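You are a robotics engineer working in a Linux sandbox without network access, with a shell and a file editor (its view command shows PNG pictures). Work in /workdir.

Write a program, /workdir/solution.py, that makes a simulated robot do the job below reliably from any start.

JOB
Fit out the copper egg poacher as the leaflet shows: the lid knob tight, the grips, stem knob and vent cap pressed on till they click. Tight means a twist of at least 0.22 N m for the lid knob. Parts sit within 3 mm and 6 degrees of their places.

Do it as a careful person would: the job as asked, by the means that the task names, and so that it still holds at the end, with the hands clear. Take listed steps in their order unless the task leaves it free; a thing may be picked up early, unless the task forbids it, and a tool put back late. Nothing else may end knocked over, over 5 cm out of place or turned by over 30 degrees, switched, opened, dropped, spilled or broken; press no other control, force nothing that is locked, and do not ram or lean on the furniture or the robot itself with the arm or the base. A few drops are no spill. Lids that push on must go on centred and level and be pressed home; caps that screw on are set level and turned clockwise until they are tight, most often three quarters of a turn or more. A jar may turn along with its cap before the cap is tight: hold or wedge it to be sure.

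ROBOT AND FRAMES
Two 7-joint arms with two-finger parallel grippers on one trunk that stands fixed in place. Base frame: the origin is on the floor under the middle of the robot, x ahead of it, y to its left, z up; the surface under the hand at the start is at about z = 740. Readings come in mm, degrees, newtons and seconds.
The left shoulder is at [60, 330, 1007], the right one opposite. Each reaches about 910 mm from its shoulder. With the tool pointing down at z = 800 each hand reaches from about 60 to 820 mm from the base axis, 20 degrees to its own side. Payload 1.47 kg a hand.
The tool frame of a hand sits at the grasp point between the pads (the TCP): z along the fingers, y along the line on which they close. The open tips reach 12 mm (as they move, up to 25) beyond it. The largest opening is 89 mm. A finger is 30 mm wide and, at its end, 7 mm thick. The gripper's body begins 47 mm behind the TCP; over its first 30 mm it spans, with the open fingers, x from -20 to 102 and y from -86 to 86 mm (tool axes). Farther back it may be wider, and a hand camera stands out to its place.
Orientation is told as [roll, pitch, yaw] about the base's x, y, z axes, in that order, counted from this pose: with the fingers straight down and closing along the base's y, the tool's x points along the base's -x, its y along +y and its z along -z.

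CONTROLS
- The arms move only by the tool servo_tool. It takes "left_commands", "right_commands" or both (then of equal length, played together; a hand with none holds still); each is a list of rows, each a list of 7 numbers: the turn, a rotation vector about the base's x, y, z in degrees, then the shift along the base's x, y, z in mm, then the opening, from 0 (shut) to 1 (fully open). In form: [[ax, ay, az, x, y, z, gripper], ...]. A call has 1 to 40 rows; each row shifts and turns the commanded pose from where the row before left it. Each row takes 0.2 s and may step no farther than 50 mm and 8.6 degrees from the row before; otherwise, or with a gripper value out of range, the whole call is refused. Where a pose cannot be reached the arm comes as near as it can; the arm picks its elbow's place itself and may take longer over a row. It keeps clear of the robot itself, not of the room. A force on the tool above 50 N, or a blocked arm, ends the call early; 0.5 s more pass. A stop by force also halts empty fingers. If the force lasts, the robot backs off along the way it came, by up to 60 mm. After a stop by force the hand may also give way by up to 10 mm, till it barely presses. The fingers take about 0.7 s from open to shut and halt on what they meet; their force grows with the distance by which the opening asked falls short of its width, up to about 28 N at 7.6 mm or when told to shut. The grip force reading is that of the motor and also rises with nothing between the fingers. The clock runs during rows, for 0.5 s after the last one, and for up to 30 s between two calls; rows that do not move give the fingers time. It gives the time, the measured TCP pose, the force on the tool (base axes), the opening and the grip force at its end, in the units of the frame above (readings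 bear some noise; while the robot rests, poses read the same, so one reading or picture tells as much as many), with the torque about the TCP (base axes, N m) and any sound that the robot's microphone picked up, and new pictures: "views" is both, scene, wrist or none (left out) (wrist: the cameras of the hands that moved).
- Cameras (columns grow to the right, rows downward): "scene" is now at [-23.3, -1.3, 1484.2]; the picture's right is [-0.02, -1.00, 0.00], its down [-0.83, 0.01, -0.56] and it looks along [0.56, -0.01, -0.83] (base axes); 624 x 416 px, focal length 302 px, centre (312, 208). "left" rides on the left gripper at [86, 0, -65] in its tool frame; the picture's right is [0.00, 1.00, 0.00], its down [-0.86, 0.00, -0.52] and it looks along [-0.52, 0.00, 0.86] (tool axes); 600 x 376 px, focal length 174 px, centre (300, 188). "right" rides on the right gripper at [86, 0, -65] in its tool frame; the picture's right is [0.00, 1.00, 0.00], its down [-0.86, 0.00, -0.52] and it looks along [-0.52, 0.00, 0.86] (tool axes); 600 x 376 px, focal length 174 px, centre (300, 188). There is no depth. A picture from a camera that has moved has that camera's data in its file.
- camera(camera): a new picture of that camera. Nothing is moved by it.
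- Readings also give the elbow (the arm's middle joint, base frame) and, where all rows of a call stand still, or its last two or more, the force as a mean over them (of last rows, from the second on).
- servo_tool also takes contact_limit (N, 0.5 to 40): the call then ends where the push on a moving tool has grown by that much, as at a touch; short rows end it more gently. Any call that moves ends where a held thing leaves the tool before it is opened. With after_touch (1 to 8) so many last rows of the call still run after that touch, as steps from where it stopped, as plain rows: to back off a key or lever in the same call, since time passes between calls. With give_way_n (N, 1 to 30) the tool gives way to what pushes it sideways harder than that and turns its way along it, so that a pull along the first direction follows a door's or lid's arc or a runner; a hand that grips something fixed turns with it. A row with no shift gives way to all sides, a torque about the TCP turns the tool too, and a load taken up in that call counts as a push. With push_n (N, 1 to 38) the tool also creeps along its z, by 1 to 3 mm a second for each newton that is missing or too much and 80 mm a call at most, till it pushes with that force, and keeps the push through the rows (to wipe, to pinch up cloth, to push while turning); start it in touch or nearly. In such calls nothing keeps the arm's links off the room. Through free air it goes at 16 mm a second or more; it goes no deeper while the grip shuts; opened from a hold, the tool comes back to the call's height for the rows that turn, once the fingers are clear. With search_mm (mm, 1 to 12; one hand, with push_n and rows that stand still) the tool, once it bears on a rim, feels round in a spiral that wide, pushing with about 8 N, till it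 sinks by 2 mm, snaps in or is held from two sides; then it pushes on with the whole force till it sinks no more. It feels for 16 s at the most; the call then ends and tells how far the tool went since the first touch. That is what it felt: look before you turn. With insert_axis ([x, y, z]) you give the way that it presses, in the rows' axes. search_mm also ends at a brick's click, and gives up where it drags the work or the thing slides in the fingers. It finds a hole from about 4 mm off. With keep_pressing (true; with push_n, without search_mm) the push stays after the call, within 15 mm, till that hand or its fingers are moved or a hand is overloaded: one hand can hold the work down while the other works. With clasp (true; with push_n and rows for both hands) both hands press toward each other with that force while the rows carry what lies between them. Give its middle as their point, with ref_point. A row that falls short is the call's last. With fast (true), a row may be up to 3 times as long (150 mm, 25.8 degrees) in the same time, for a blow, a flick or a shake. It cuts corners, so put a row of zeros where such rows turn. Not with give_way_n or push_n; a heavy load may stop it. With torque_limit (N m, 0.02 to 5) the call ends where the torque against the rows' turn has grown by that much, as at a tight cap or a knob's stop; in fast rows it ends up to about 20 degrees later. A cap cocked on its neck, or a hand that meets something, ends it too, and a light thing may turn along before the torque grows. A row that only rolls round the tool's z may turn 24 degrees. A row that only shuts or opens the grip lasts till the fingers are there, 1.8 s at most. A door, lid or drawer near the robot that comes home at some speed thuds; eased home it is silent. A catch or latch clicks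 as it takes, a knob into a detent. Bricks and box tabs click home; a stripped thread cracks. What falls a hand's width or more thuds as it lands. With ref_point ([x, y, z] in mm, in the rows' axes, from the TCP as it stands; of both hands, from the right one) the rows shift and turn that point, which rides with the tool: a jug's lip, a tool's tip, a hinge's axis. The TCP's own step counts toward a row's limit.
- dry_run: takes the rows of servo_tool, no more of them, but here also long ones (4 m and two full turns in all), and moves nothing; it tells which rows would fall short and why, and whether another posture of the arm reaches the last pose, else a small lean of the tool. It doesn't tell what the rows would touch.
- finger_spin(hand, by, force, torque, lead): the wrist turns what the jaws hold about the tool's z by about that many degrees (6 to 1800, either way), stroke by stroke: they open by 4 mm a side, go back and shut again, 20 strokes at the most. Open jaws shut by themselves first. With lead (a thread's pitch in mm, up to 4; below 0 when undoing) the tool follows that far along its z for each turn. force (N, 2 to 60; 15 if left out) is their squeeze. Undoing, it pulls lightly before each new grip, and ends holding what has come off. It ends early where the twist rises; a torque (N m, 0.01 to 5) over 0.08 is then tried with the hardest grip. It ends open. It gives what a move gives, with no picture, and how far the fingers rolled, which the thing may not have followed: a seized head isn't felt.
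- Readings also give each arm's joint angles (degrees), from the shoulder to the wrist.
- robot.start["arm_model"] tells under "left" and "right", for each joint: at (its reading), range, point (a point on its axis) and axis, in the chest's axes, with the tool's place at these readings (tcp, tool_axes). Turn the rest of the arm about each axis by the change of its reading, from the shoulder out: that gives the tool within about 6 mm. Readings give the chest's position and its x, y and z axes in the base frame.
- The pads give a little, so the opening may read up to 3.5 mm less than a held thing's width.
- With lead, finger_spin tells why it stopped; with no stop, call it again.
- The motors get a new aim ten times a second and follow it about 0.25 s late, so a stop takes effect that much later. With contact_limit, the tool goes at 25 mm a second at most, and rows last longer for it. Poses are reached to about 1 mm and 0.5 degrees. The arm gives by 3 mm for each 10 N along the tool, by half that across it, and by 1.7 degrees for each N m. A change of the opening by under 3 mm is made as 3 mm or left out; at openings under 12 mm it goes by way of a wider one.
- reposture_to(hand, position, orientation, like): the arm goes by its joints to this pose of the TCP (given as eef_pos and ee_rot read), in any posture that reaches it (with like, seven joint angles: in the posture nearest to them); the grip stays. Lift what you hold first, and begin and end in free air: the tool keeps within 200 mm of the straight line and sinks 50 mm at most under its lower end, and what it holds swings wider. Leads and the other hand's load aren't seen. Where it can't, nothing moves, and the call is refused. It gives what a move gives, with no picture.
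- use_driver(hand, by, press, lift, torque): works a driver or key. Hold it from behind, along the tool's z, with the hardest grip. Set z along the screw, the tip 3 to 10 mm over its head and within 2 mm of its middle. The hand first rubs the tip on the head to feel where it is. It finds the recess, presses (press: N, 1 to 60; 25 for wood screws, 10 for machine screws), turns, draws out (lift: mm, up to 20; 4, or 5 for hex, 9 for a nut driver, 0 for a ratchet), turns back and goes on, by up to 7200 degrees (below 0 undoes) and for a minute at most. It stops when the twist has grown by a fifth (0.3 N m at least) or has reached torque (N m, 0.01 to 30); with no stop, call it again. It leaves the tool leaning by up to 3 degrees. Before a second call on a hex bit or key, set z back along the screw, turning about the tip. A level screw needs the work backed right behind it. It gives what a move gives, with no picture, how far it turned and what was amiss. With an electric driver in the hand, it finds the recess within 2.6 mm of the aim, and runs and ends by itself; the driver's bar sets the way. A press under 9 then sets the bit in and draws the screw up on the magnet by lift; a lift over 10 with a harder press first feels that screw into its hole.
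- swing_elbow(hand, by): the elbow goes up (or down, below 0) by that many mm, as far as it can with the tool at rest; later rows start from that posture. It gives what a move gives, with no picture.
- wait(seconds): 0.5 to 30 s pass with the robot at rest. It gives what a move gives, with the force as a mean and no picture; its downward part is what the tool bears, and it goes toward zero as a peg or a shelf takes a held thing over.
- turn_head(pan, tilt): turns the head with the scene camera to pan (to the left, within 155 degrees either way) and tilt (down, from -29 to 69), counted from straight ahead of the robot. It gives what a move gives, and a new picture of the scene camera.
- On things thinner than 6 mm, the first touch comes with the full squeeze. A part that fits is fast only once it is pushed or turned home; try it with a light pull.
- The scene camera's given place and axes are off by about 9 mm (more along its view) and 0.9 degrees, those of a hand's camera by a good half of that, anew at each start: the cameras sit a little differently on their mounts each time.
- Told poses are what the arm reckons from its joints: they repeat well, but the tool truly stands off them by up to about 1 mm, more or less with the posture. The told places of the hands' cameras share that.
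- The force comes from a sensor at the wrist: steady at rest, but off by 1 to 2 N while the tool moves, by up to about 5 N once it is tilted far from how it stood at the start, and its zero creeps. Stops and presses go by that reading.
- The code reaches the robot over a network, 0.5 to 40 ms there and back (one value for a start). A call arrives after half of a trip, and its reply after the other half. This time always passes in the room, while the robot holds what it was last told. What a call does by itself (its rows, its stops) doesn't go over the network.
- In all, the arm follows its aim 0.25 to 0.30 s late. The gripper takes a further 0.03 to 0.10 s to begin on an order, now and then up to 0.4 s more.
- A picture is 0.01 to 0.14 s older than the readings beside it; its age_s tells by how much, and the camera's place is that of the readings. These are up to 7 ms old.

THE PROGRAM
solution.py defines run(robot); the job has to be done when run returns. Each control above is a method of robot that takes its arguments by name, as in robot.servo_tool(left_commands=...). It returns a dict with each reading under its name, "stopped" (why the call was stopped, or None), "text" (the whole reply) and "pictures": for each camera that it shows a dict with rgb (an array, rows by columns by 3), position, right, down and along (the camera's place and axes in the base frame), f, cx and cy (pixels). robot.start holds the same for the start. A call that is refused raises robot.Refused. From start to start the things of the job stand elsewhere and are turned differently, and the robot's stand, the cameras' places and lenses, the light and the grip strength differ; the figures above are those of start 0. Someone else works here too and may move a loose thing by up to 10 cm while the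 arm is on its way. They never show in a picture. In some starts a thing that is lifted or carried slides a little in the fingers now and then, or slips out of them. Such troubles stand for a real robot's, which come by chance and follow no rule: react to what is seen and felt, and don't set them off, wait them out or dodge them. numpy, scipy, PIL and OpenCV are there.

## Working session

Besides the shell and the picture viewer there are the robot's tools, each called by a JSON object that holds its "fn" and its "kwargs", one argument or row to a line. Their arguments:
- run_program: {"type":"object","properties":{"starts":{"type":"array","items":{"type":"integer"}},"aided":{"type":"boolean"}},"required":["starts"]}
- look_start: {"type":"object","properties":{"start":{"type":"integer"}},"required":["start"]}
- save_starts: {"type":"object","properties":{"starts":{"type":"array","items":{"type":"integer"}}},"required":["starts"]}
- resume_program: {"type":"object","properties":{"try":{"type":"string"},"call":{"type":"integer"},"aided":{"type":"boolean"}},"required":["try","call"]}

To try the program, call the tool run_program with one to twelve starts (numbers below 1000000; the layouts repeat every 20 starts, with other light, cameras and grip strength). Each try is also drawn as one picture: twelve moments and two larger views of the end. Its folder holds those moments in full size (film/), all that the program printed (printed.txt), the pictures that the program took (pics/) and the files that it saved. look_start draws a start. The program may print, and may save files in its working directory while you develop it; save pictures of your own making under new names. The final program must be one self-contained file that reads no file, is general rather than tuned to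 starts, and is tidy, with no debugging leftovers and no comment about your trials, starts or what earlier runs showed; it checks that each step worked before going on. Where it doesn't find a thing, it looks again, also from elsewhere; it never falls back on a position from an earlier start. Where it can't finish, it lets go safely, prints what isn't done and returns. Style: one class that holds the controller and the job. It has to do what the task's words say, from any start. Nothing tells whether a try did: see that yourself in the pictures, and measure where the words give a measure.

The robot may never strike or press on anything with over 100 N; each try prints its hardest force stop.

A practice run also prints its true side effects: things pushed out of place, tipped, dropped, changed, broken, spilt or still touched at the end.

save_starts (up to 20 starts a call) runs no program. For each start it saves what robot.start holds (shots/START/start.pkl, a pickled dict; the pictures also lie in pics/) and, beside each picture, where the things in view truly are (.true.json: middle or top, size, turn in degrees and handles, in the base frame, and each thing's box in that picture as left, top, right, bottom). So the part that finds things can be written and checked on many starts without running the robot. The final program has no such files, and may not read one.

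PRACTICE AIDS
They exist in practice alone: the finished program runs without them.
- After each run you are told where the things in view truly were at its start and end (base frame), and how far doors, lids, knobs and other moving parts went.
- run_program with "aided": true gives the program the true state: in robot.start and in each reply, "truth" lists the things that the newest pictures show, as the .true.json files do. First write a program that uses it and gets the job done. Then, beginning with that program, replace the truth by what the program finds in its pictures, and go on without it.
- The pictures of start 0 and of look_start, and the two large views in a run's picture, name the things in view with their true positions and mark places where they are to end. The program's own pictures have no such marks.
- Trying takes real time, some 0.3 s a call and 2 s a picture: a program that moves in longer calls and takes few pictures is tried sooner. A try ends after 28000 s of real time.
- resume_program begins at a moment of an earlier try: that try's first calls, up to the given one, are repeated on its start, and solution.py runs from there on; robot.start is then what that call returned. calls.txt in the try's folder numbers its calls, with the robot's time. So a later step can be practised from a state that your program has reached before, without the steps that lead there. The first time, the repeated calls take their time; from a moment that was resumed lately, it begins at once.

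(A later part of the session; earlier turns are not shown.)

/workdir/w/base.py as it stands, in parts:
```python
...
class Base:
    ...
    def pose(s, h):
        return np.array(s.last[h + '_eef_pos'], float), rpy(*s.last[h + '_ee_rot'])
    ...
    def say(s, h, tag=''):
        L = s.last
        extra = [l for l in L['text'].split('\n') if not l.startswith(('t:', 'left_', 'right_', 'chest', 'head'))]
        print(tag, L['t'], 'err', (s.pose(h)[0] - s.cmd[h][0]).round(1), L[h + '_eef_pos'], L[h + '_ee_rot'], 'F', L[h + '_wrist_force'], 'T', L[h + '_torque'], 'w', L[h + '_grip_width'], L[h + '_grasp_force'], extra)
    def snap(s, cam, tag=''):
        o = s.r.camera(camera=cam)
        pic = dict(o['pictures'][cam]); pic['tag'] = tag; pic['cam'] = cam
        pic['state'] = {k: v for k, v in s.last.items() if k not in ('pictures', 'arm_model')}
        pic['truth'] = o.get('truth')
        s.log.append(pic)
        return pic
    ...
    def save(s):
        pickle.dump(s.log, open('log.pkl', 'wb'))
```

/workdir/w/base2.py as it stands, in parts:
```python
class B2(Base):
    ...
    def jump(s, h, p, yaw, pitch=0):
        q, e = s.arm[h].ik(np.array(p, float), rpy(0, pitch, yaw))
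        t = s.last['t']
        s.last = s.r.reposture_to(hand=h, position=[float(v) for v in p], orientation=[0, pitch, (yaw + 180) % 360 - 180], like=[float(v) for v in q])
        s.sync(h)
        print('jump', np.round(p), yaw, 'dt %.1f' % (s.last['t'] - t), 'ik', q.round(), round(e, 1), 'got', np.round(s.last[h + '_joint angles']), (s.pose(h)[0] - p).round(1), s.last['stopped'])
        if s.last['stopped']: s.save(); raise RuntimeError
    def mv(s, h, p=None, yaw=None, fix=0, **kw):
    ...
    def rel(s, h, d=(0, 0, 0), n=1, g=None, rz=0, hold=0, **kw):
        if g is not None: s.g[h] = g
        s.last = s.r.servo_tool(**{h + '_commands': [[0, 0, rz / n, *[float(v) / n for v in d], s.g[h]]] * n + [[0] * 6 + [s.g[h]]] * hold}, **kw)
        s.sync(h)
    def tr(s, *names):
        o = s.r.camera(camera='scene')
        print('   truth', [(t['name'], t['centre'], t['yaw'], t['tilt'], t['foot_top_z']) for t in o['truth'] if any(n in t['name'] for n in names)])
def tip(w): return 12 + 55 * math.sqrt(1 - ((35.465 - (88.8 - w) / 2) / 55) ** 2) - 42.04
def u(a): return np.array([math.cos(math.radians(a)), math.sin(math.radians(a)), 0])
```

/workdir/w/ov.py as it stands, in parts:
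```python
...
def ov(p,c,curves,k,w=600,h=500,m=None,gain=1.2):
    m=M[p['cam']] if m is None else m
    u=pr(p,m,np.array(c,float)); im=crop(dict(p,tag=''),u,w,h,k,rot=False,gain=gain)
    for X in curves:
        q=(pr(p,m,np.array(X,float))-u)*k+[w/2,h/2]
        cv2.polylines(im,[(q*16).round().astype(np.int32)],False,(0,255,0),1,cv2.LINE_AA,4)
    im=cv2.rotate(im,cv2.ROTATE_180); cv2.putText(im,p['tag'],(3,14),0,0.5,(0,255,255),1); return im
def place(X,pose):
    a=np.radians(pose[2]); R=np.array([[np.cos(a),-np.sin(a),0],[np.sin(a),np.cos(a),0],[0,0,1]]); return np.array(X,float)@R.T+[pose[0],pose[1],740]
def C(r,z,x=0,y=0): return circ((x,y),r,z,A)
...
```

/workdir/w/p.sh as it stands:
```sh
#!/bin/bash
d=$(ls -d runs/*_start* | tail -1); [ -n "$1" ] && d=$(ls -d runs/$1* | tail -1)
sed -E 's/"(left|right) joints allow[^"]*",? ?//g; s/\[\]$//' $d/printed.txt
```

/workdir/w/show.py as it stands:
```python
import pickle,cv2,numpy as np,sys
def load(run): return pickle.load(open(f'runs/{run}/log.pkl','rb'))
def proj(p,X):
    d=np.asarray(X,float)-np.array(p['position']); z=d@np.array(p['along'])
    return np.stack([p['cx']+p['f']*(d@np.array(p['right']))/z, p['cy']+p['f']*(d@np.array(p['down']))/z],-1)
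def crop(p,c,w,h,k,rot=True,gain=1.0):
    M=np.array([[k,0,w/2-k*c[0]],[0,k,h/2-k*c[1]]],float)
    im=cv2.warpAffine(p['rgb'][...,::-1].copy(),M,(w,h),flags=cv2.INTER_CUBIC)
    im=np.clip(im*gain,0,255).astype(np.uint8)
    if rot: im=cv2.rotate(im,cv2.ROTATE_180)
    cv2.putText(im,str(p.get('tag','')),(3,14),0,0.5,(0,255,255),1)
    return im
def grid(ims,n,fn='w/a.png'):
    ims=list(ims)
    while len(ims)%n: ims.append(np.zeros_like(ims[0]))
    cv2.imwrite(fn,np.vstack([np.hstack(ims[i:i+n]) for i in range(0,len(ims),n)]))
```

{"fn": "run_program", "kwargs": {
  "starts": [4],
  "aided": true
}}

```text
start 4: the program ran to its end; ended at 77 s after 69 calls; force stops 0; side effects: none; picture: runs/010_start4/film.png
truly, at the start (base frame, mm): copper pan middle [438.0, 90.0, 773.0], turned -83.0 degrees; cup rack middle [504.0, 347.0, 752.0], turned 78.0 degrees; egg cup middle [260.0, 481.0, 761.0], turned -19.0 degrees; egg cup middle [250.0, 394.0, 761.0], turned -7.0 degrees; egg cup middle [305.0, 578.0, 761.0], turned 100.0 degrees; egg cup middle [354.0, 333.0, 761.0], turned 104.0 degrees; copper lid middle [468.0, -185.0, 762.0], turned 157.0 degrees; brass knob collar middle [289.0, -150.0, 744.0], turned -89.0 degrees; side grip middle [252.0, 257.0, 747.0], turned -164.0 degrees; side grip middle [272.0, 154.0, 747.0], turned 165.0 degrees; stem knob middle [321.0, 263.0, 747.0], turned 117.0 degrees; lid knob middle [317.0, -377.0, 753.0], turned 93.0 degrees; vent cap middle [224.0, -232.0, 747.0], turned 39.0 degrees; leaflet middle [727.0, 92.0, 873.0], turned -88.0 degrees
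truly, at the end (base frame, mm): copper pan middle [438.0, 64.0, 773.0], turned -82.0 degrees; cup rack middle [438.0, 89.0, 818.0], turned 98.0 degrees; egg cup middle [260.0, 481.0, 761.0], turned -19.0 degrees; egg cup middle [250.0, 394.0, 761.0], turned -7.0 degrees; egg cup middle [305.0, 578.0, 761.0], turned 100.0 degrees; egg cup middle [354.0, 333.0, 761.0], turned 104.0 degrees; copper lid middle [468.0, -185.0, 762.0], turned 157.0 degrees; brass knob collar middle [289.0, -150.0, 744.0], turned -89.0 degrees; side grip middle [454.0, -46.0, 802.0], turned -83.0 degrees; side grip middle [422.0, 175.0, 803.0], turned -81.0 degrees; stem knob middle [321.0, 263.0, 747.0], turned 117.0 degrees; lid knob middle [317.0, -377.0, 753.0], turned 93.0 degrees; vent cap middle [224.0, -232.0, 747.0], turned 39.0 degrees; leaflet middle [727.0, 92.0, 873.0], turned -88.0 degrees
] w 28.1 27.7 ["left joints allow a turn about the tool's z of: [260.0, -160.0]"]
search 57.0 err [0. 0. 0.] [456.2, -31.5, 821.1] [-3.9, -0.9, -171.4] F [-1.8, 3.1, 3.6] T [-0.24, 0.09, 0.06] w 28.1 28.6 ["left joints allow a turn about the tool's z of: [260.0, -160.0]", 'the left tool went since the first touch: [2.7, -10.8, -11.8]', 'heard: snap', 'stopped in row 4 (left hand): it sank and bears again, or is held from two sides; the commanded pose is now the measured one']
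   truth [('copper pan', [436.0, 81.0, 774.0], -80.0, 1, [739.0, 808.0]), ('side grip', [455.0, -30.0, 802.0], -81.0, 4, [793.0, 811.0]), ('side grip', [417.0, 190.0, 805.0], -80.0, 1, [797.0, 813.0])]
   truth [('copper pan', [438.0, 64.0, 773.0], -82.0, 0, [740.0, 806.0]), ('side grip', [454.0, -46.0, 802.0], -83.0, 0, [794.0, 809.0]), ('side grip', [422.0, 175.0, 803.0], -81.0, 0, [795.0, 810.0])]
jump [504. 348. 900.] 167.8 dt 2.2 ik [ -2.   0.  -0. 129.  -0.  51. -14.] 0.0 got [  4.  -0.  -7. 129.   0.  51. -14.] [0.4 0.1 0.3] None
closed 67.6 err [0. 0. 0.] [504.6, 347.6, 768.7] [-0.1, 0.0, 167.5] F [-0.8, -0.1, 1.0] T [-0.03, 0.01, 0.0] w 12.9 27.7 ["left joints allow a turn about the tool's z of: [200.0, -230.0]"]
lifted 69.6 err [0. 0. 0.] [504.4, 347.9, 878.9] [0.0, 0.0, 167.5] F [-0.2, 0.0, -1.0] T [-0.01, -0.04, 0.0] w 12.9 27.8 ["left joints allow a turn about the tool's z of: [160.0, -190.0]"]
   truth [('cup rack', [504.0, 348.0, 862.0], 78.0, 0, [850.0, 874.0])]
jump [438.  90. 880.] 187.4 dt 2.1 ik [ 32.   2.  -0. 129.  -0.  48.  40.] 0.0 got [ 16.   3.  16. 129.  -1.  48.  40.] [ 0.  -0.4 -0.1] None
hover 72.5 err [0.  0.1 0.3] [438.1, 90.0, 840.3] [0.1, 0.1, -172.8] F [-0.3, 0.2, -1.3] T [-0.05, -0.04, 0.02] w 12.9 27.6 ["left joints allow a turn about the tool's z of: [220.0, -130.0]"]
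   truth [('cup rack', [437.0, 90.0, 823.0], 97.0, 0, [811.0, 836.0])]
touch 74.2 err [0. 0. 0.] [438.2, 90.0, 835.6] [-0.4, 0.1, -172.8] F [-0.1, 0.1, -0.4] T [0.03, 0.0, 0.01] w 13.3 27.5 ["left joints allow a turn about the tool's z of: [220.0, -130.0]", "stopped in row 5 (left hand): the force on the tool changed by as much as was asked; the commanded pose now lies on the row's line, as far along as the tool got"]
   truth [('copper pan', [438.0, 64.0, 773.0], -82.0, 0, [740.0, 806.0]), ('cup rack', [438.0, 90.0, 819.0], 98.0, 2, [803.0, 835.0])]
   truth [('copper pan', [438.0, 64.0, 773.0], -82.0, 0, [740.0, 806.0]), ('cup rack', [438.0, 89.0, 818.0], 98.0, 3, [801.0, 836.0])]
```

```bash
cd /workdir && w/p.sh | grep -v ^jump | sed "s/('side grip', \[252.0, 257.0, 747.0\], -164.0, 0, \[740.0, 755.0\]), //; s/err \[0. 0. 0.\] //" | cut -c1-420 | head -24
```

```text
closed 9.8 [272.4, 154.1, 767.3] [0.1, 0.1, 75.2] F [-0.2, -0.2, 0.3] T [0.03, -0.03, 0.0] w 28.1 27.8 
lifted 11.8 [272.3, 154.3, 876.7] [0.1, 0.1, 75.3] F [0.2, 0.0, -0.2] T [0.0, 0.02, -0.01] w 28.1 27.8 
hover 15.4 err [-0.2  0.1  0.1] [423.6, 200.1, 833.1] [-0.3, -0.3, -172.6] F [-0.2, -0.1, -0.2] T [0.02, -0.04, 0.01] w 28.1 28.1 
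push5 17.3 [424.1, 200.5, 824.1] [-0.3, -0.2, -172.6] F [0.1, 0.7, 0.7] T [-0.01, -0.02, 0.0] w 28.1 28.1 
   truth [('copper pan', [438.0, 90.0, 773.0], -83.0, 0, [740.0, 806.0]), ('side grip', [424.0, 200.0, 805.0], -83.0, 0, [797.0, 813.0])]
push10 19.1 [424.8, 200.5, 823.1] [0.3, 0.0, -172.6] F [-2.9, 4.5, 11.4] T [-0.18, 0.02, -0.06] w 28.1 27.8 
   truth [('copper pan', [438.0, 89.0, 773.0], -83.0, 0, [740.0, 806.0]), ('side grip', [425.0, 200.0, 804.0], -83.0, 0, [796.0, 811.0])]
push15 20.9 [425.0, 200.6, 823.0] [0.5, 0.0, -172.7] F [-4.5, 4.1, 13.6] T [-0.32, 0.02, -0.09] w 28.1 27.7 
   truth [('copper pan', [438.0, 89.0, 773.0], -83.0, 0, [740.0, 806.0]), ('side grip', [425.0, 200.0, 804.0], -83.0, 1, [796.0, 811.0])]
push20 22.7 [425.7, 200.4, 822.6] [0.8, 0.1, -172.9] F [-6.1, 4.7, 19.4] T [-0.38, 0.01, -0.18] w 28.1 28.0 
   truth [('copper pan', [438.0, 88.0, 773.0], -83.0, 0, [740.0, 806.0]), ('side grip', [426.0, 200.0, 804.0], -83.0, 1, [796.0, 811.0])]
push25 24.5 [425.9, 200.3, 822.6] [0.9, 0.2, -172.9] F [-7.5, 6.7, 24.1] T [-0.47, 0.04, -0.21] w 28.1 28.0 
   truth [('copper pan', [439.0, 88.0, 773.0], -83.0, 0, [740.0, 806.0]), ('side grip', [426.0, 200.0, 803.0], -83.0, 1, [796.0, 811.0])]
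push30 26.4 [426.9, 199.8, 822.3] [1.2, 0.2, -173.0] F [-9.1, 7.7, 29.9] T [-0.6, 0.13, -0.27] w 28.1 27.7 
   truth [('copper pan', [439.0, 88.0, 773.0], -83.0, 0, [740.0, 806.0]), ('side grip', [427.0, 199.0, 803.0], -83.0, 1, [795.0, 811.0])]
   truth [('copper pan', [440.0, 81.0, 773.0], -83.0, 0, [740.0, 806.0]), ('side grip', [426.0, 193.0, 803.0], -83.0, 0, [795.0, 810.0])]
closed 37.5 [251.6, 257.0, 767.2] [0.1, -0.2, 106.0] F [-0.1, 0.2, 0.2] T [-0.04, -0.01, 0.01] w 28.1 28.5 
lifted 39.5 [250.8, 256.8, 876.8] [0.1, -0.2, 106.0] F [0.0, 0.3, -0.3] T [-0.05, 0.0, 0.0] w 28.1 27.6 
hover 44.1 err [0.3 0.3 0. ] [452.7, -19.9, 833.0] [0.2, -0.1, -172.4] F [-0.5, 0.0, 0.1] T [0.0, -0.09, 0.0] w 28.1 27.7 
search 57.0 [456.2, -31.5, 821.1] [-3.9, -0.9, -171.4] F [-1.8, 3.1, 3.6] T [-0.24, 0.09, 0.06] w 28.1 28.6 ['the left tool went since the first touch: [2.7, -10.8, -11.8]', 'heard: snap', 'stopped in row 4 (left hand): it sank and bears again, or is held from two sides; the commanded pose is now the measured one']
   truth [('copper pan', [436.0, 81.0, 774.0], -80.0, 1, [739.0, 808.0]), ('side grip', [455.0, -30.0, 802.0], -81.0, 4, [793.0, 811.0]), ('side grip', [417.0, 190.0, 805.0], -80.0, 1, [797.0, 813.0])]
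   truth [('copper pan', [438.0, 64.0, 773.0], -82.0, 0, [740.0, 806.0]), ('side grip', [454.0, -46.0, 802.0], -83.0, 0, [794.0, 809.0]), ('side grip', [422.0, 175.0, 803.0], -81.0, 0, [795.0, 810.0])]
closed 67.6 [504.6, 347.6, 768.7] [-0.1, 0.0, 167.5] F [-0.8, -0.1, 1.0] T [-0.03, 0.01, 0.0] w 12.9 27.7 
lifted 69.6 [504.4, 347.9, 878.9] [0.0, 0.0, 167.5] F [-0.2, 0.0, -1.0] T [-0.01, -0.04, 0.0] w 12.9 27.8 
```

```bash
cd /workdir && cat >> w/base2.py <<'EOF'
def true(b, name, k=0):
    o = b.r.camera(camera='scene')
    t = [t for t in o['truth'] if name in t['name']]
    return np.array(t[k]['centre'] + [t[k]['yaw']])
def pick(b, h, xy, yaw, w, wopen, ztip, tag):
    b.jump(h, (*xy[:2], 900), yaw)
    b.rel(h, g=wopen / 88.8)
    z = 740 + ztip + tip(w)
    b.mv(h, (*xy[:2], z + 25), yaw, pitch=0, fix=2); b.snap(h, tag + '-pre')
    b.mv(h, (*xy[:2], z), step=8, fix=1)
    b.rel(h, g=0.0); b.say(h, 'closed')
    b.rel(h, (0, 0, 110), 4, hold=3); b.say(h, 'lifted'); b.snap(h, tag)
EOF
sed -i "s/if not l.startswith(('t:'/if not l.startswith(('left joints', 'right joints', 't:'/; s/'err', (s.pose(h)\[0\] - s.cmd\[h\]\[0\]).round(1), //" w/base.py
sed -i "s/        print('jump', np.round(p)/        if np.abs(q - s.last[h + '_joint angles']).max() > 20: print('jump', np.round(p)/" w/base2.py
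cat w/base.py w/kin.py w/base2.py > solution.py; cat >> solution.py <<'EOF'
def run(robot):
    b = B2(robot); T = b.T
    b.jump('right', (330, -350, 1000), -90)
    h = 'left'
    pan = np.array([438.1, 89.9, 0])
    for k, (xy, yaw, s) in enumerate((((271.9, 154), -15, -1), ((251.7, 257.3), 16, 1))):
        pick(b, h, xy, yaw, 56, 72, 2, 'grip')
        lug = pan + s * 111 * u(-82.6); y = 97.4 if s > 0 else 277.4
        b.jump(h, lug + [0, 0, 880], y); b.snap(h, 'over')
        b.mv(h, lug + [0, 0, 830], y, pitch=0, fix=2); b.say(h, 'hover'); b.snap(h, 'hover')
        if k == 0:
            for f in (4, 4, 8, 11, 14, 17, 20, 25):
                b.rel(h, hold=5, push_n=f); b.say(h, f'push{f}')
                if 'heard' in b.last['text']: break
        else:
            b.rel(h, hold=3, push_n=25, search_mm=4); b.say(h, 'search')
        b.tr('grip', 'pan'); b.snap(h, 'pressed')
        b.rel(h, g=0.75); b.rel(h, (0, 0, 70), 3); b.tr('grip', 'pan'); b.snap(h, 'done')
    pick(b, h, (504.1, 347.6), 77.8 + 90, 12, 30, 4, 'rack')
    b.jump(h, (438.1, 89.9, 880), 97.4 + 90); b.snap(h, 'rackover')
    b.mv(h, (438.1, 89.9, 840), 187.4, pitch=0, fix=2); b.say(h, 'hover'); b.snap(h, 'rackhover')
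    b.rel(h, (0, 0, -60), 30, contact_limit=4); b.say(h, 'touch'); b.tr('rack', 'pan'); b.snap(h, 'rackin')
    b.rel(h, g=0.3); b.rel(h, (0, 0, 70), 3); b.tr('rack', 'pan'); b.snap(h, 'rackdone')
    pick(b, h, (321.1, 263.4), 90, 20, 36, 2, 'stem')
    r = true(b, 'rack')
    b.jump(h, (438.1, 89.9, 880), 90); b.snap(h, 'stemover')
    b.mv(h, (438.1, 89.9, r[2] + 12 + 27 + 5), 90, pitch=0, fix=2); b.say(h, 'hover'); b.snap(h, 'stemhover')
    for f in (4, 4, 7, 10, 14, 17, 20, 25):
        b.rel(h, hold=5, push_n=f); b.say(h, f'push{f}')
        if 'heard' in b.last['text']: break
    b.rel(h, g=0.4); b.rel(h, (0, 0, 70), 3); b.tr('rack', 'stem'); b.snap(h, 'stemdone')
    b.save()
EOF
```

```text
(no output)
```

{"fn": "run_program", "kwargs": {
  "starts": [4],
  "aided": true
}}

```text
start 4: the program ran to its end; ended at 133 s after 105 calls; force stops 0; side effects: none; picture: runs/011_start4/film.png
truly, at the start (base frame, mm): copper pan middle [438.0, 90.0, 773.0], turned -83.0 degrees; cup rack middle [504.0, 347.0, 752.0], turned 78.0 degrees; egg cup middle [260.0, 481.0, 761.0], turned -19.0 degrees; egg cup middle [250.0, 394.0, 761.0], turned -7.0 degrees; egg cup middle [305.0, 578.0, 761.0], turned 100.0 degrees; egg cup middle [354.0, 333.0, 761.0], turned 104.0 degrees; copper lid middle [468.0, -185.0, 762.0], turned 157.0 degrees; brass knob collar middle [289.0, -150.0, 744.0], turned -89.0 degrees; side grip middle [252.0, 257.0, 747.0], turned -164.0 degrees; side grip middle [272.0, 154.0, 747.0], turned 165.0 degrees; stem knob middle [321.0, 263.0, 747.0], turned 117.0 degrees; lid knob middle [317.0, -377.0, 753.0], turned 93.0 degrees; vent cap middle [224.0, -232.0, 747.0], turned 39.0 degrees; leaflet middle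 [727.0, 92.0, 873.0], turned -88.0 degrees
truly, at the end (base frame, mm): copper pan middle [438.0, 90.0, 773.0], turned -83.0 degrees; cup rack middle [436.0, 90.0, 794.0], turned 98.0 degrees; egg cup middle [260.0, 481.0, 761.0], turned -19.0 degrees; egg cup middle [250.0, 394.0, 761.0], turned -7.0 degrees; egg cup middle [305.0, 578.0, 761.0], turned 100.0 degrees; egg cup middle [354.0, 333.0, 761.0], turned 104.0 degrees; copper lid middle [468.0, -185.0, 762.0], turned 157.0 degrees; brass knob collar middle [289.0, -150.0, 744.0], turned -89.0 degrees; side grip middle [452.0, -21.0, 803.0], turned -84.0 degrees; side grip middle [423.0, 201.0, 802.0], turned 97.0 degrees; stem knob middle [493.0, 62.0, 754.0], turned -62.0 degrees; lid knob middle [317.0, -377.0, 753.0], turned 93.0 degrees; vent cap middle [224.0, -232.0, 747.0], turned 39.0 degrees; leaflet middle [727.0, 92.0, 873.0], turned -88.0 degrees
ip', [452.0, -21.0, 803.0], -84.0, 0, [795.0, 810.0]), ('side grip', [423.0, 201.0, 802.0], 97.0, 0, [794.0, 809.0])]
   truth [('copper pan', [438.0, 90.0, 773.0], -83.0, 0, [740.0, 806.0]), ('side grip', [452.0, -21.0, 803.0], -84.0, 0, [795.0, 810.0]), ('side grip', [423.0, 201.0, 802.0], 97.0, 0, [794.0, 809.0])]
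closed 87.6 [505.1, 347.4, 768.3] [0.4, 0.1, 167.5] F [0.4, 0.1, 0.1] T [-0.01, -0.07, 0.0] w 12.9 27.1 []
lifted 89.6 [504.5, 347.6, 878.4] [0.4, 0.1, 167.5] F [0.0, 0.1, -1.0] T [-0.03, -0.02, 0.0] w 12.9 28.1 []
hover 94.5 [437.4, 89.4, 839.3] [0.1, 0.0, -172.4] F [-0.3, 0.0, -1.1] T [-0.01, -0.05, 0.0] w 12.9 27.6 []
touch 98.5 [437.2, 89.3, 810.3] [0.1, 0.0, -172.4] F [-0.1, 0.3, 0.3] T [-0.03, -0.08, 0.05] w 12.9 27.8 ["stopped in row 17 (left hand): the force on the tool changed by as much as was asked; the commanded pose now lies on the row's line, as far along as the tool got"]
   truth [('copper pan', [438.0, 90.0, 773.0], -83.0, 0, [740.0, 806.0]), ('cup rack', [436.0, 89.0, 794.0], 98.0, 0, [782.0, 806.0])]
   truth [('copper pan', [438.0, 90.0, 773.0], -83.0, 0, [740.0, 806.0]), ('cup rack', [436.0, 89.0, 794.0], 98.0, 0, [782.0, 806.0])]
closed 110.4 [321.1, 263.5, 767.4] [0.2, -0.3, 90.0] F [0.0, 0.1, 0.1] T [-0.04, -0.02, 0.01] w 19.5 27.8 []
lifted 112.4 [321.2, 263.9, 877.6] [-0.1, -0.2, 90.0] F [0.0, -0.2, 0.0] T [0.02, -0.01, 0.0] w 19.5 27.8 []
hover 116.0 [438.2, 90.0, 838.3] [-0.1, 0.1, 90.0] F [-0.1, 0.3, 0.2] T [-0.04, -0.03, 0.01] w 19.5 28.0 []
push4 117.9 [438.8, 89.7, 832.9] [-0.2, 0.2, 90.0] F [-1.0, 0.5, 4.6] T [0.04, 0.05, -0.01] w 19.5 27.2 []
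push4 119.6 [439.1, 89.5, 832.9] [-0.2, 0.2, 90.0] F [-0.4, 0.1, 4.1] T [0.02, 0.04, 0.0] w 19.5 28.4 []
push7 121.4 [439.3, 89.3, 833.1] [-0.4, 0.3, 90.0] F [-0.6, 0.2, 7.0] T [0.03, 0.04, 0.0] w 19.5 28.3 []
push10 123.2 [440.0, 88.9, 832.9] [-0.4, 0.3, 90.0] F [-1.2, 0.6, 8.9] T [0.06, 0.06, -0.01] w 19.5 28.2 []
push14 125.0 [440.6, 88.4, 832.8] [-0.5, 0.4, 90.0] F [-1.3, 0.7, 13.4] T [0.06, 0.1, 0.0] w 19.5 28.1 []
push17 126.8 [441.5, 87.7, 832.4] [-0.7, 0.5, 89.9] F [-1.4, 0.7, 17.9] T [0.08, 0.14, 0.0] w 19.9 27.4 []
push20 128.5 [442.0, 86.5, 831.2] [-0.8, 0.6, 90.0] F [-0.8, 0.4, 19.0] T [0.05, 0.09, 0.01] w 19.9 27.6 []
push25 130.3 [442.2, 84.0, 827.0] [-0.8, 0.8, 89.8] F [-3.1, -3.5, 21.3] T [-0.01, 0.15, 0.04] w 19.5 27.6 []
   truth [('cup rack', [436.0, 90.0, 794.0], 98.0, 0, [782.0, 806.0]), ('stem knob', [493.0, 62.0, 754.0], -62.0, 85, [740.0, 767.0])]
```

```bash
cd /workdir && w/p.sh | sed "s/('side grip', \[252.0, 257.0, 747.0\], -164.0, 0, \[740.0, 755.0\]), //; s/\.0\b//g" | cut -c1-380 | head -22
```

```text
closed 10.7 [272.6, 154.2, 763.7] [0.1, -0.2, -14.7] F [0.1, 0.3, 0.2] T [-0.03, -0.02, 0] w 56.2 27.9 
lifted 12.7 [272.6, 153.7, 873.7] [0.1, -0.1, -14.7] F [-0.2, 0.1, 0.1] T [0, -0.03, -0.01] w 56.2 27.4 
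hover 21.8 [424.6, 199.8, 829.7] [-0.1, 0, -82.7] F [0.1, 0.2, 0.1] T [-0.03, 0.01, 0] w 56.2 27.6 
push4 23.6 [424.4, 199.9, 824.7] [0, 0.1, -82.6] F [-1.2, 1.4, 4.3] T [0.01, -0.01, 0.02] w 56.2 27.5 
push4 25.4 [424.4, 199.9, 824.7] [0, 0, -82.7] F [-1, 0.6, 2.8] T [0, -0.04, 0] w 56.2 28 
push8 27.1 [424.5, 199.9, 824.7] [0, 0.1, -82.7] F [-2.9, 1.4, 7.4] T [0.02, 0.03, 0.01] w 56.2 28 
push11 28.9 [424.8, 199.9, 824.6] [0, 0.1, -82.7] F [-5.1, 2.1, 11.7] T [0.08, 0.04, -0.03] w 56.2 27.9 
push14 30.7 [424.8, 199.9, 824.6] [0, 0.1, -82.8] F [-4.1, 2.9, 13.2] T [0.07, 0.09, -0.06] w 56.2 27.8 
push17 32.5 [424.4, 199.8, 817.9] [0, 0, -82.8] F [-5, 3.4, 12.6] T [-0.02, 0.03, -0.1] w 56.2 28.1 ['heard: snap']
   truth [('copper pan', [438, 89, 773], -83, 0, [740, 806]), ('side grip', [425, 200, 802], 97, 0, [794, 809])]
   truth [('copper pan', [438, 89, 773], -83, 0, [740, 806]), ('side grip', [425, 200, 802], 97, 0, [794, 809])]
closed 49.6 [251.6, 257.5, 764] [-0.1, 0, 16.1] F [-0.3, 0, 0.4] T [0.01, -0.05, 0] w 56.2 27.7 
lifted 51.6 [251.5, 257.5, 874] [-0.1, 0, 16] F [-0.1, 0, 0.1] T [-0.01, -0.01, -0.01] w 56.2 28.2 
hover 57.1 [452, -20.9, 830.2] [0.1, -0.1, 97.4] F [-0.2, -0.2, -0.1] T [0.03, -0.03, 0.01] w 56.2 28.2 
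search 75.1 [452, -21.6, 818.7] [0, -0.2, 96.4] F [-2.6, 3.4, 8.4] T [0.04, 0.02, 0.04] w 56.2 27.6 ['the left tool went since the first touch: [0.1, -0.1, 0]']
   truth [('copper pan', [438, 90, 773], -83, 0, [740, 806]), ('side grip', [452, -21, 803], -84, 0, [795, 810]), ('side grip', [423, 201, 802], 97, 0, [794, 809])]
   truth [('copper pan', [438, 90, 773], -83, 0, [740, 806]), ('side grip', [452, -21, 803], -84, 0, [795, 810]), ('side grip', [423, 201, 802], 97, 0, [794, 809])]
closed 87.6 [505.1, 347.4, 768.3] [0.4, 0.1, 167.5] F [0.4, 0.1, 0.1] T [-0.01, -0.07, 0] w 12.9 27.1 
lifted 89.6 [504.5, 347.6, 878.4] [0.4, 0.1, 167.5] F [0, 0.1, -1] T [-0.03, -0.02, 0] w 12.9 28.1 
hover 94.5 [437.4, 89.4, 839.3] [0.1, 0, -172.4] F [-0.3, 0, -1.1] T [-0.01, -0.05, 0] w 12.9 27.6 
touch 98.5 [437.2, 89.3, 810.3] [0.1, 0, -172.4] F [-0.1, 0.3, 0.3] T [-0.03, -0.08, 0.05] w 12.9 27.8 ["stopped in row 17 (left hand): the force on the tool changed by as much as was asked; the commanded pose now lies on the row's line, as far along as the tool got"]
   truth [('copper pan', [438, 90, 773], -83, 0, [740, 806]), ('cup rack', [436, 89, 794], 98, 0, [782, 806])]
```

```bash
cd /workdir && python3 -c "
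import sys; sys.path.insert(0,'w')
from show import *
L=load('011_start4'); print([p['tag'] for p in L])
D={}
for p in L: D.setdefault(p['tag'],p)
ims=[crop(D[t],(300,188),600,376,1,rot=False,gain=1.2) for t in ('grip-pre','over','hover','rackover','rackdone','stemover')]+[crop(D[t],(300,225),600,376,3.5,rot=False,gain=1.4) for t in ('hover','rackhover','stemhover')]
grid(ims,3)
"
```

```text
['grip-pre', 'grip', 'over', 'hover', 'pressed', 'done', 'grip-pre', 'grip', 'over', 'hover', 'pressed', 'done', 'rack-pre', 'rack', 'rackover', 'rackhover', 'rackin', 'rackdone', 'stem-pre', 'stem', 'stemover', 'stemhover', 'stemdone']
```

View /workdir/w/a.png

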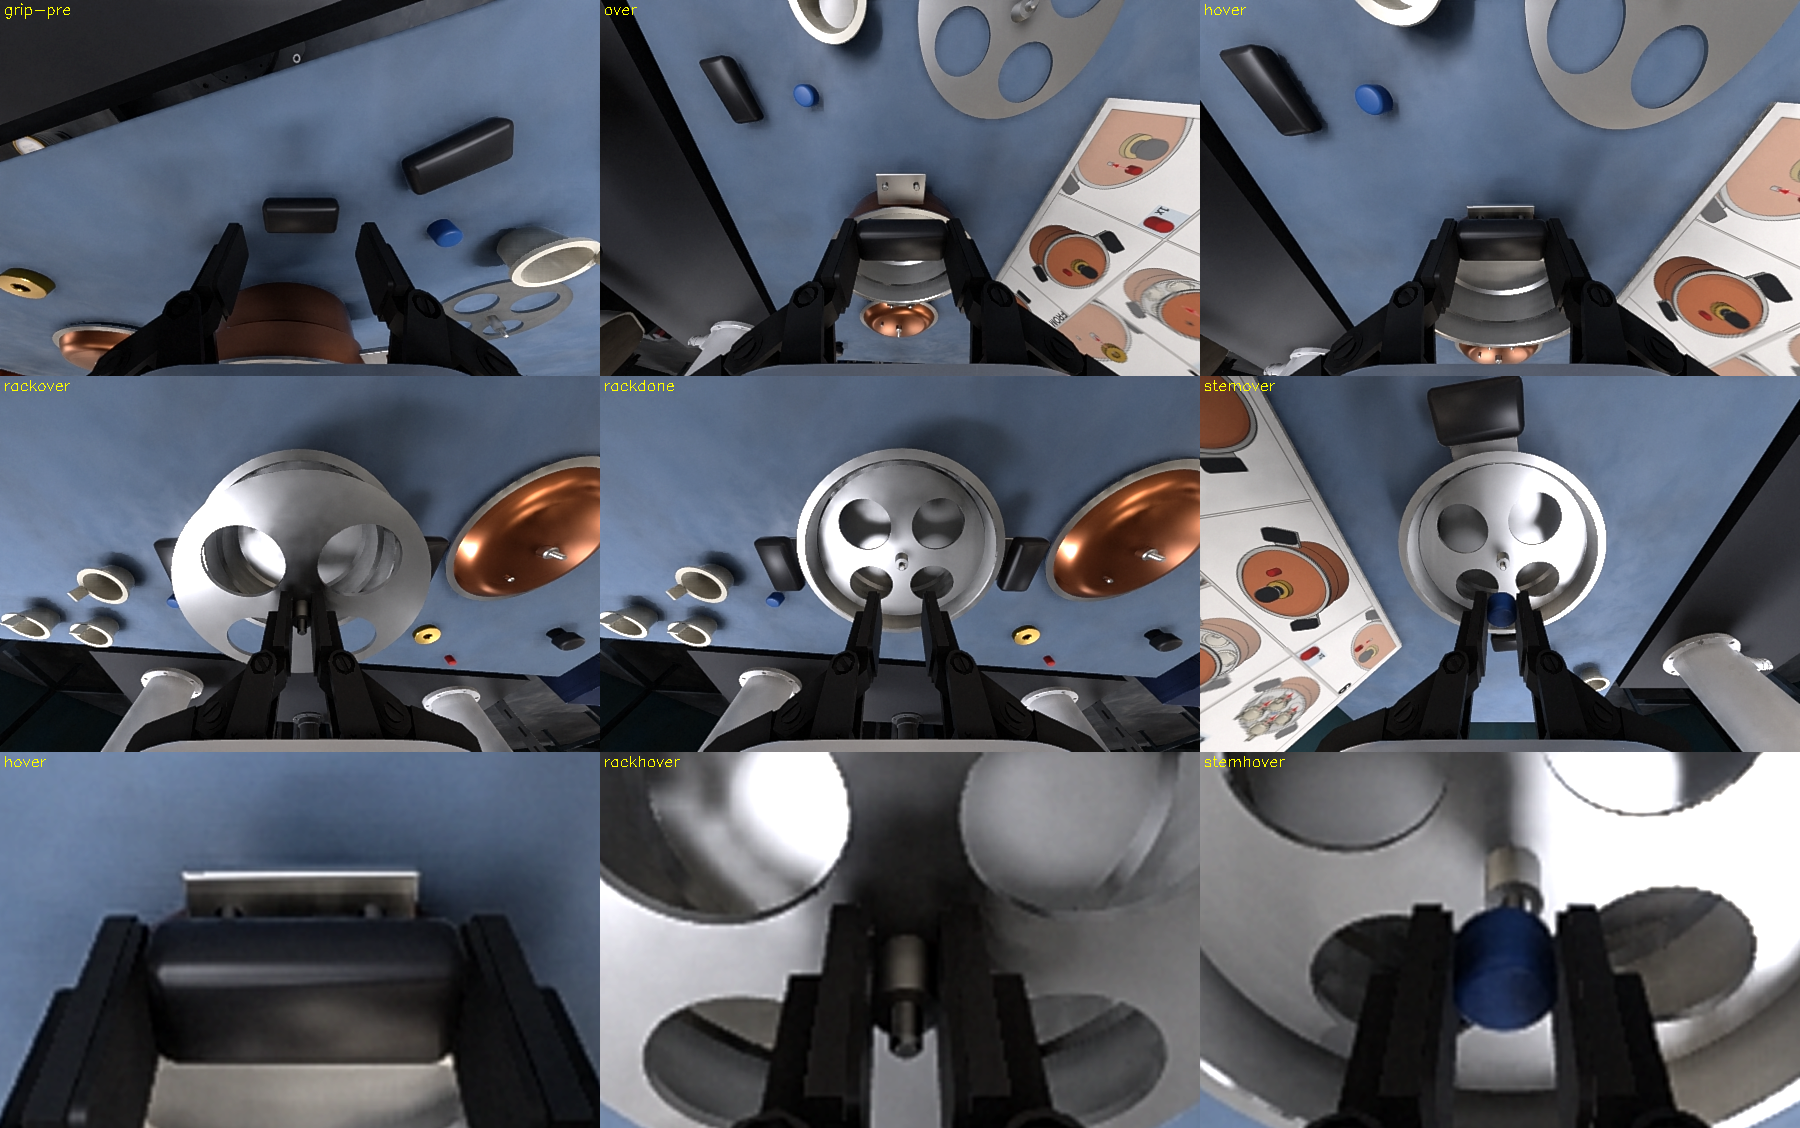

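```bash
cd /workdir && cat w/base.py w/kin.py w/base2.py > solution.py; cat >> solution.py <<'EOF'
def pinch(b, h, xy, z, yaws, wopen):
    for y in yaws:
        b.rel(h, g=wopen / 88.8)
        b.mv(h, (*xy[:2], z + 30), y, pitch=0, fix=1); b.mv(h, (*xy[:2], z), fix=2, step=10)
        b.rel(h, g=0.0, hold=1); b.say(h, 'pinch')
        p = b.pose(h)[0]
        if y != yaws[-1]:
            b.rel(h, g=wopen / 88.8); b.rel(h, (0, 0, 30), 2)
    return p
def ramp(b, h, fs):
    for f in fs:
        b.rel(h, hold=5, push_n=f); b.say(h, f'push{f}')
        if 'heard' in b.last['text']: break
def run(robot):
    b = B2(robot); T = b.T
    b.jump('right', (330, -350, 1000), -90)
    h = 'left'
    pan = np.array([438.1, 89.9, 0])
    pick(b, h, (504.1, 347.6), 77.8 + 90, 12, 30, 4, 'rack')
    b.jump(h, (438.1, 89.9, 880), 97.4 + 90)
    b.mv(h, (438.1, 89.9, 820), 187.4, pitch=0, fix=2)
    b.rel(h, (0, 0, -20), 20, contact_limit=3); b.say(h, 'touch')
    b.rel(h, g=0.3); b.rel(h, (0, 0, 30), 2)
    c = pinch(b, h, pan, 812, (187, 97), 26)
    b.rel(h, g=0.3); b.rel(h, (0, 0, 70), 3); b.tr('rack', 'pan'); b.snap(h, 'rackdone')
    b.jump(h, (321.1, 263.4, 850), 180)
    pinch(b, h, (321.1, 263.4), 767, (180, 90), 36); b.snap(h, 'stem0'); b.rel(h, (0, 0, 110), 4)
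    b.jump(h, (*c[:2], 880), 97); b.snap(h, 'stemover')
    b.mv(h, (*c[:2], 837), 97, pitch=0, fix=2); b.say(h, 'hover')
    ramp(b, h, (3, 3, 6, 9, 12, 15, 20))
    b.rel(h, g=0.4); b.rel(h, (0, 0, 70), 3); b.tr('rack', 'stem'); b.snap(h, 'stemdone')
    for cup, a in (((353.7, 333, 104), 142.4), ((260, 481, -19), -37.6), ((250, 394, -7), 52.4), ((305, 578, 100), 232.4)):
        f = 180 if cup[2] < 60 else 0
        pick(b, h, cup, cup[2] + f, 56, 68, 19, 'cup')
        p = c + 48 * u(a)
        b.jump(h, (*p[:2], 880), a + f); b.snap(h, 'cupover')
        b.mv(h, (*p[:2], 815), a + f, pitch=0, fix=2)
        b.rel(h, (0, 0, -16), 16, contact_limit=3); b.say(h, 'touch')
        b.rel(h, g=62 / 88.8); b.rel(h, (0, 0, 70), 3); b.snap(h, 'cupdone')
    b.tr('cup')
    b.jump(h, (330, 380, 950), 90)
    h = 'right'
    pick(b, h, (467.5, -185.55), 157 + 0, 14, 30, 25, 'lid'); b.tr('lid')
    b.jump(h, (438.1, 89.9, 900), -82.6); b.snap(h, 'lidover'); b.say(h)
    b.mv(h, (438.1, 89.9, 865), -82.6, pitch=0, fix=2); b.snap(h, 'lidhover'); b.tr('lid')
    b.rel(h, (0, 0, -25), 25, contact_limit=4); b.say(h, 'touch')
    b.rel(h, g=0.3); b.rel(h, (0, 0, 70), 3); b.tr('lid', 'pan'); b.snap(h, 'liddone')
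    b.save()
EOF
```

```text
(no output)
```

{"fn": "run_program", "kwargs": {
  "starts": [4],
  "aided": true
}}

```text
start 4: the program ran to its end; ended at 191 s after 158 calls; force stops 0; side effects: none; picture: runs/012_start4/film.png
truly, at the start (base frame, mm): copper pan middle [438.0, 90.0, 773.0], turned -83.0 degrees; cup rack middle [504.0, 347.0, 752.0], turned 78.0 degrees; egg cup middle [260.0, 481.0, 761.0], turned -19.0 degrees; egg cup middle [250.0, 394.0, 761.0], turned -7.0 degrees; egg cup middle [305.0, 578.0, 761.0], turned 100.0 degrees; egg cup middle [354.0, 333.0, 761.0], turned 104.0 degrees; copper lid middle [468.0, -185.0, 762.0], turned 157.0 degrees; brass knob collar middle [289.0, -150.0, 744.0], turned -89.0 degrees; side grip middle [252.0, 257.0, 747.0], turned -164.0 degrees; side grip middle [272.0, 154.0, 747.0], turned 165.0 degrees; stem knob middle [321.0, 263.0, 747.0], turned 117.0 degrees; lid knob middle [317.0, -377.0, 753.0], turned 93.0 degrees; vent cap middle [224.0, -232.0, 747.0], turned 39.0 degrees; leaflet middle [727.0, 92.0, 873.0], turned -88.0 degrees
truly, at the end (base frame, mm): copper pan middle [438.0, 90.0, 773.0], turned -83.0 degrees; cup rack middle [438.0, 90.0, 794.0], turned 97.0 degrees; egg cup middle [475.0, 61.0, 782.0], turned -38.0 degrees; egg cup middle [467.0, 129.0, 782.0], turned 53.0 degrees; egg cup middle [407.0, 52.0, 782.0], turned -127.0 degrees; egg cup middle [400.0, 119.0, 782.0], turned 143.0 degrees; copper lid middle [438.0, 90.0, 822.0], turned -82.0 degrees; brass knob collar middle [289.0, -150.0, 744.0], turned -89.0 degrees; side grip middle [252.0, 257.0, 747.0], turned -164.0 degrees; side grip middle [272.0, 154.0, 747.0], turned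 165.0 degrees; stem knob middle [438.0, 90.0, 805.0], turned 124.0 degrees; lid knob middle [317.0, -377.0, 753.0], turned 93.0 degrees; vent cap middle [224.0, -232.0, 747.0], turned 39.0 degrees; leaflet middle [727.0, 92.0, 873.0], turned -88.0 degrees
n the tool changed by as much as was asked; the commanded pose now lies on the row's line, as far along as the tool got"]
closed 127.2 [249.6, 393.7, 780.8] [0.0, -0.2, 173.3] F [-0.2, 0.0, 0.4] T [0.0, -0.04, 0.01] w 56.2 28.1 []
lifted 129.2 [249.8, 394.0, 890.2] [0.1, -0.2, 173.3] F [0.0, 0.2, 0.1] T [-0.04, -0.02, 0.01] w 56.2 27.8 []
touch 135.6 [466.8, 129.2, 807.0] [0.0, 0.2, -127.3] F [0.1, -0.2, 0.4] T [0.0, -0.02, 0.01] w 56.2 27.7 ["stopped in row 11 (left hand): the force on the tool changed by as much as was asked; the commanded pose now lies on the row's line, as far along as the tool got"]
closed 148.7 [305.5, 577.7, 781.3] [0.0, -0.3, 99.9] F [-0.7, -0.7, 2.7] T [0.0, 0.0, 0.01] w 56.2 28.0 []
lifted 150.7 [305.6, 577.1, 890.5] [0.0, -0.3, 99.9] F [-0.1, -0.3, -0.2] T [0.02, -0.02, 0.0] w 56.2 27.8 []
touch 161.4 [407.4, 52.4, 806.9] [0.0, -0.1, -127.5] F [0.0, -0.4, 0.3] T [0.02, -0.03, 0.0] w 56.2 27.9 ["stopped in row 10 (left hand): the force on the tool changed by as much as was asked; the commanded pose now lies on the row's line, as far along as the tool got"]
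   truth [('cup rack', [438.0, 90.0, 794.0], 97.0, 0, [782.0, 806.0]), ('egg cup', [475.0, 61.0, 782.0], -38.0, 0, [761.0, 803.0]), ('egg cup', [467.0, 129.0, 782.0], 53.0, 0, [761.0, 803.0]), ('egg cup', [407.0, 52.0, 782.0], -127.0, 0, [761.0, 803.0]), ('egg cup', [400.0, 119.0, 782.0], 143.0, 0, [761.0, 803.0])]
closed 176.8 [467.1, -185.5, 790.0] [-0.1, 0.1, 157.0] F [-0.7, -0.2, 0.8] T [-0.07, -0.01, -0.06] w 14.0 28.2 []
lifted 178.8 [467.0, -185.7, 899.9] [-0.1, 0.1, 157.0] F [-0.3, 0.0, -2.3] T [-0.02, -0.03, 0.01] w 14.0 27.7 []
   truth [('copper lid', [468.0, -186.0, 872.0], 157.0, 0, [850.0, 893.0]), ('lid knob', [317.0, -377.0, 753.0], 93.0, 0, [740.0, 766.0])]
 181.4 [437.9, 90.0, 899.7] [-0.1, 0.0, -82.9] F [-0.1, -0.2, -2.5] T [0.01, -0.02, 0.02] w 14.0 28.3 []
   truth [('copper lid', [437.0, 90.0, 836.0], -82.0, 0, [814.0, 858.0]), ('lid knob', [317.0, -377.0, 753.0], 93.0, 0, [740.0, 766.0])]
touch 188.6 [437.8, 89.5, 849.9] [-0.1, -0.1, -82.3] F [-0.4, -0.4, -1.5] T [0.04, -0.07, 0.0] w 14.0 28.0 ["stopped in row 19 (right hand): the force on the tool changed by as much as was asked; the commanded pose now lies on the row's line, as far along as the tool got"]
   truth [('copper pan', [438.0, 90.0, 773.0], -83.0, 0, [740.0, 806.0]), ('copper lid', [438.0, 90.0, 822.0], -82.0, 0, [800.0, 843.0]), ('lid knob', [317.0, -377.0, 753.0], 93.0, 0, [740.0, 766.0])]
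```

```bash
cd /workdir && w/p.sh | sed "s/\.0\b//g; s/the force on the tool changed.*got//" | cut -c1-380 | head -24
```

```text
closed 12.8 [504.6, 347.8, 768.6] [-0.3, 0, 167.7] F [0.3, 0, 0.2] T [0.01, -0.01, 0] w 12.9 28.1 
lifted 14.8 [503.8, 347.8, 878.3] [-0.4, -0.1, 167.8] F [-0.1, 0.2, -1.2] T [-0.02, -0.02, 0] w 12.9 27.9 
touch 24.6 [438.2, 90.2, 810.4] [-0.1, 0, -172.5] F [0.1, 0.1, 0.3] T [0.06, 0.01, 0.01] w 12.9 28.3 ["stopped in row 12 (left hand): "]
pinch 32.6 [438, 90, 812.1] [0.3, 0, -172.5] F [-0.2, 0, 0.5] T [-0.07, -0.03, -0.01] w 12.9 28.2 
pinch 43.6 [437.3, 90.5, 812.2] [-0.1, -0.1, 97] F [0.2, -0.1, 0.3] T [0.04, -0.05, -0.02] w 12.9 28 
   truth [('copper pan', [438, 90, 773], -83, 0, [740, 806]), ('cup rack', [437, 90, 794], 97, 0, [782, 806])]
pinch 53.7 [321.4, 263.4, 767.3] [0, 0, 179.7] F [-0.2, -0.1, 0.4] T [0, -0.05, 0] w 19.5 28 
pinch 63 [320.9, 263.6, 767.1] [-0.1, -0.1, 90.2] F [-0.2, 0.3, 0] T [-0.06, -0.04, 0] w 19.5 27.9 
hover 69 [436.6, 90.1, 836.1] [-0.2, -0.1, 97] F [-0.1, 0.1, 0] T [-0.02, -0.03, 0.01] w 19.5 28 
push3 70.8 [436.6, 90.3, 829.2] [-0.2, -0.1, 97] F [-0.1, -0.2, 0.3] T [0.02, -0.02, 0.01] w 19.5 27.9 
push3 72.6 [437.4, 90.2, 826.2] [-0.3, 0, 97] F [-0.2, -0.8, 3.7] T [-0.01, -0.02, 0.01] w 19.5 27.9 
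push6 74.4 [437.5, 89.9, 826.1] [-0.3, 0, 97] F [-0.2, 0.8, 5.7] T [0.02, -0.01, 0.01] w 19.5 28.1 
push9 76.2 [437.5, 89.8, 826] [-0.4, 0.1, 97] F [-1.1, 0.4, 7.8] T [0.04, -0.03, 0.01] w 19.5 27.9 
push12 78 [437.6, 90, 825] [-0.3, 0, 97] F [-2.5, 1.5, 11.8] T [0.08, 0.08, 0] w 19.5 28.4 ['heard: snap']
   truth [('cup rack', [437, 90, 794], 97, 0, [782, 806]), ('stem knob', [437, 90, 805], 124, 0, [798, 812])]
closed 88.2 [353.9, 333.5, 781.4] [0, 0.1, 103.9] F [-0.4, -0.2, 0.1] T [0.03, -0.06, 0.01] w 56.2 27.9 
lifted 90.2 [353.9, 333.2, 890.6] [0, 0.1, 103.9] F [-0.1, 0, -0.1] T [-0.02, -0.02, 0] w 56.2 27.9 
touch 98 [399.2, 120.2, 806.9] [0.1, 0.1, 142.7] F [0.3, -0.4, 0.7] T [0.03, -0.01, -0.01] w 56.2 28.1 ["stopped in row 10 (left hand): "]
closed 108.5 [260.4, 480.4, 780.4] [0, -0.2, 161.3] F [-0.2, 0, 0.4] T [-0.01, -0.04, 0] w 56.2 27.9 
lifted 110.5 [259.9, 480, 890.5] [0, -0.2, 161.3] F [0, 0.1, -0.2] T [-0.02, -0.02, 0] w 56.2 27.6 
touch 117.5 [474.9, 61.8, 806.6] [0, 0.1, 142.7] F [0.2, -0.3, 0.7] T [0.03, 0.02, 0.01] w 56.2 27.8 ["stopped in row 11 (left hand): "]
closed 127.2 [249.6, 393.7, 780.8] [0, -0.2, 173.3] F [-0.2, 0, 0.4] T [0, -0.04, 0.01] w 56.2 28.1 
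lifted 129.2 [249.8, 394, 890.2] [0.1, -0.2, 173.3] F [0, 0.2, 0.1] T [-0.04, -0.02, 0.01] w 56.2 27.8 
touch 135.6 [466.8, 129.2, 807] [0, 0.2, -127.3] F [0.1, -0.2, 0.4] T [0, -0.02, 0.01] w 56.2 27.7 ["stopped in row 11 (left hand): "]
```

```bash
cd /workdir && tail -5 runs/012_start4/calls.txt; cat >> w/base2.py <<'EOF'
def pinch(b, h, xy, z, yaws, wopen):
    for y in yaws:
        b.rel(h, g=wopen / 88.8)
        b.mv(h, (*xy[:2], z + 30), y, pitch=0, fix=1); b.mv(h, (*xy[:2], z), fix=2, step=10)
        b.rel(h, g=0.0, hold=1); b.say(h, 'pinch')
        p = b.pose(h)[0]
        if y != yaws[-1]:
            b.rel(h, g=wopen / 88.8); b.rel(h, (0, 0, 30), 2)
    return p
def ramp(b, h, fs):
    for f in fs:
        b.rel(h, hold=5, push_n=f); b.say(h, f'push{f}')
        if 'heard' in b.last['text']: break
EOF
cat > w/t.py <<'EOF'
from ov import *
D={p['tag']:p for p in load('012_start4')}
lid=(467.5,-185.55,157)
def lc(pose,z0): return [place(X+[0,0,z0],pose) for X in [C(7,23),C(7,31),C(3,31),C(3,43.5),C(3,21,40,0),C(3,29,40,0)]]
ims=[ov(L[t],place([15,0,28],lid),lc(lid,0),k,h=400) for t,k in (('lid-20',8),('small-90',6),('lid-180',8),('g0.2',10))]
ims+=[ov(D['lid-pre'],place([15,0,28],lid),lc(lid,0),4,h=400),ov(D['liddone'],place([15,0,88],(437.9,89.8,-82)),lc((437.9,89.8,-82),60),7,h=400)]
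grid(ims,3)
EOF
python3 w/t.py
```

```text
154 188.6 s servo_tool
155 189.5 s servo_tool
156 190.9 s servo_tool
157 190.9 s camera
158 190.9 s camera
```

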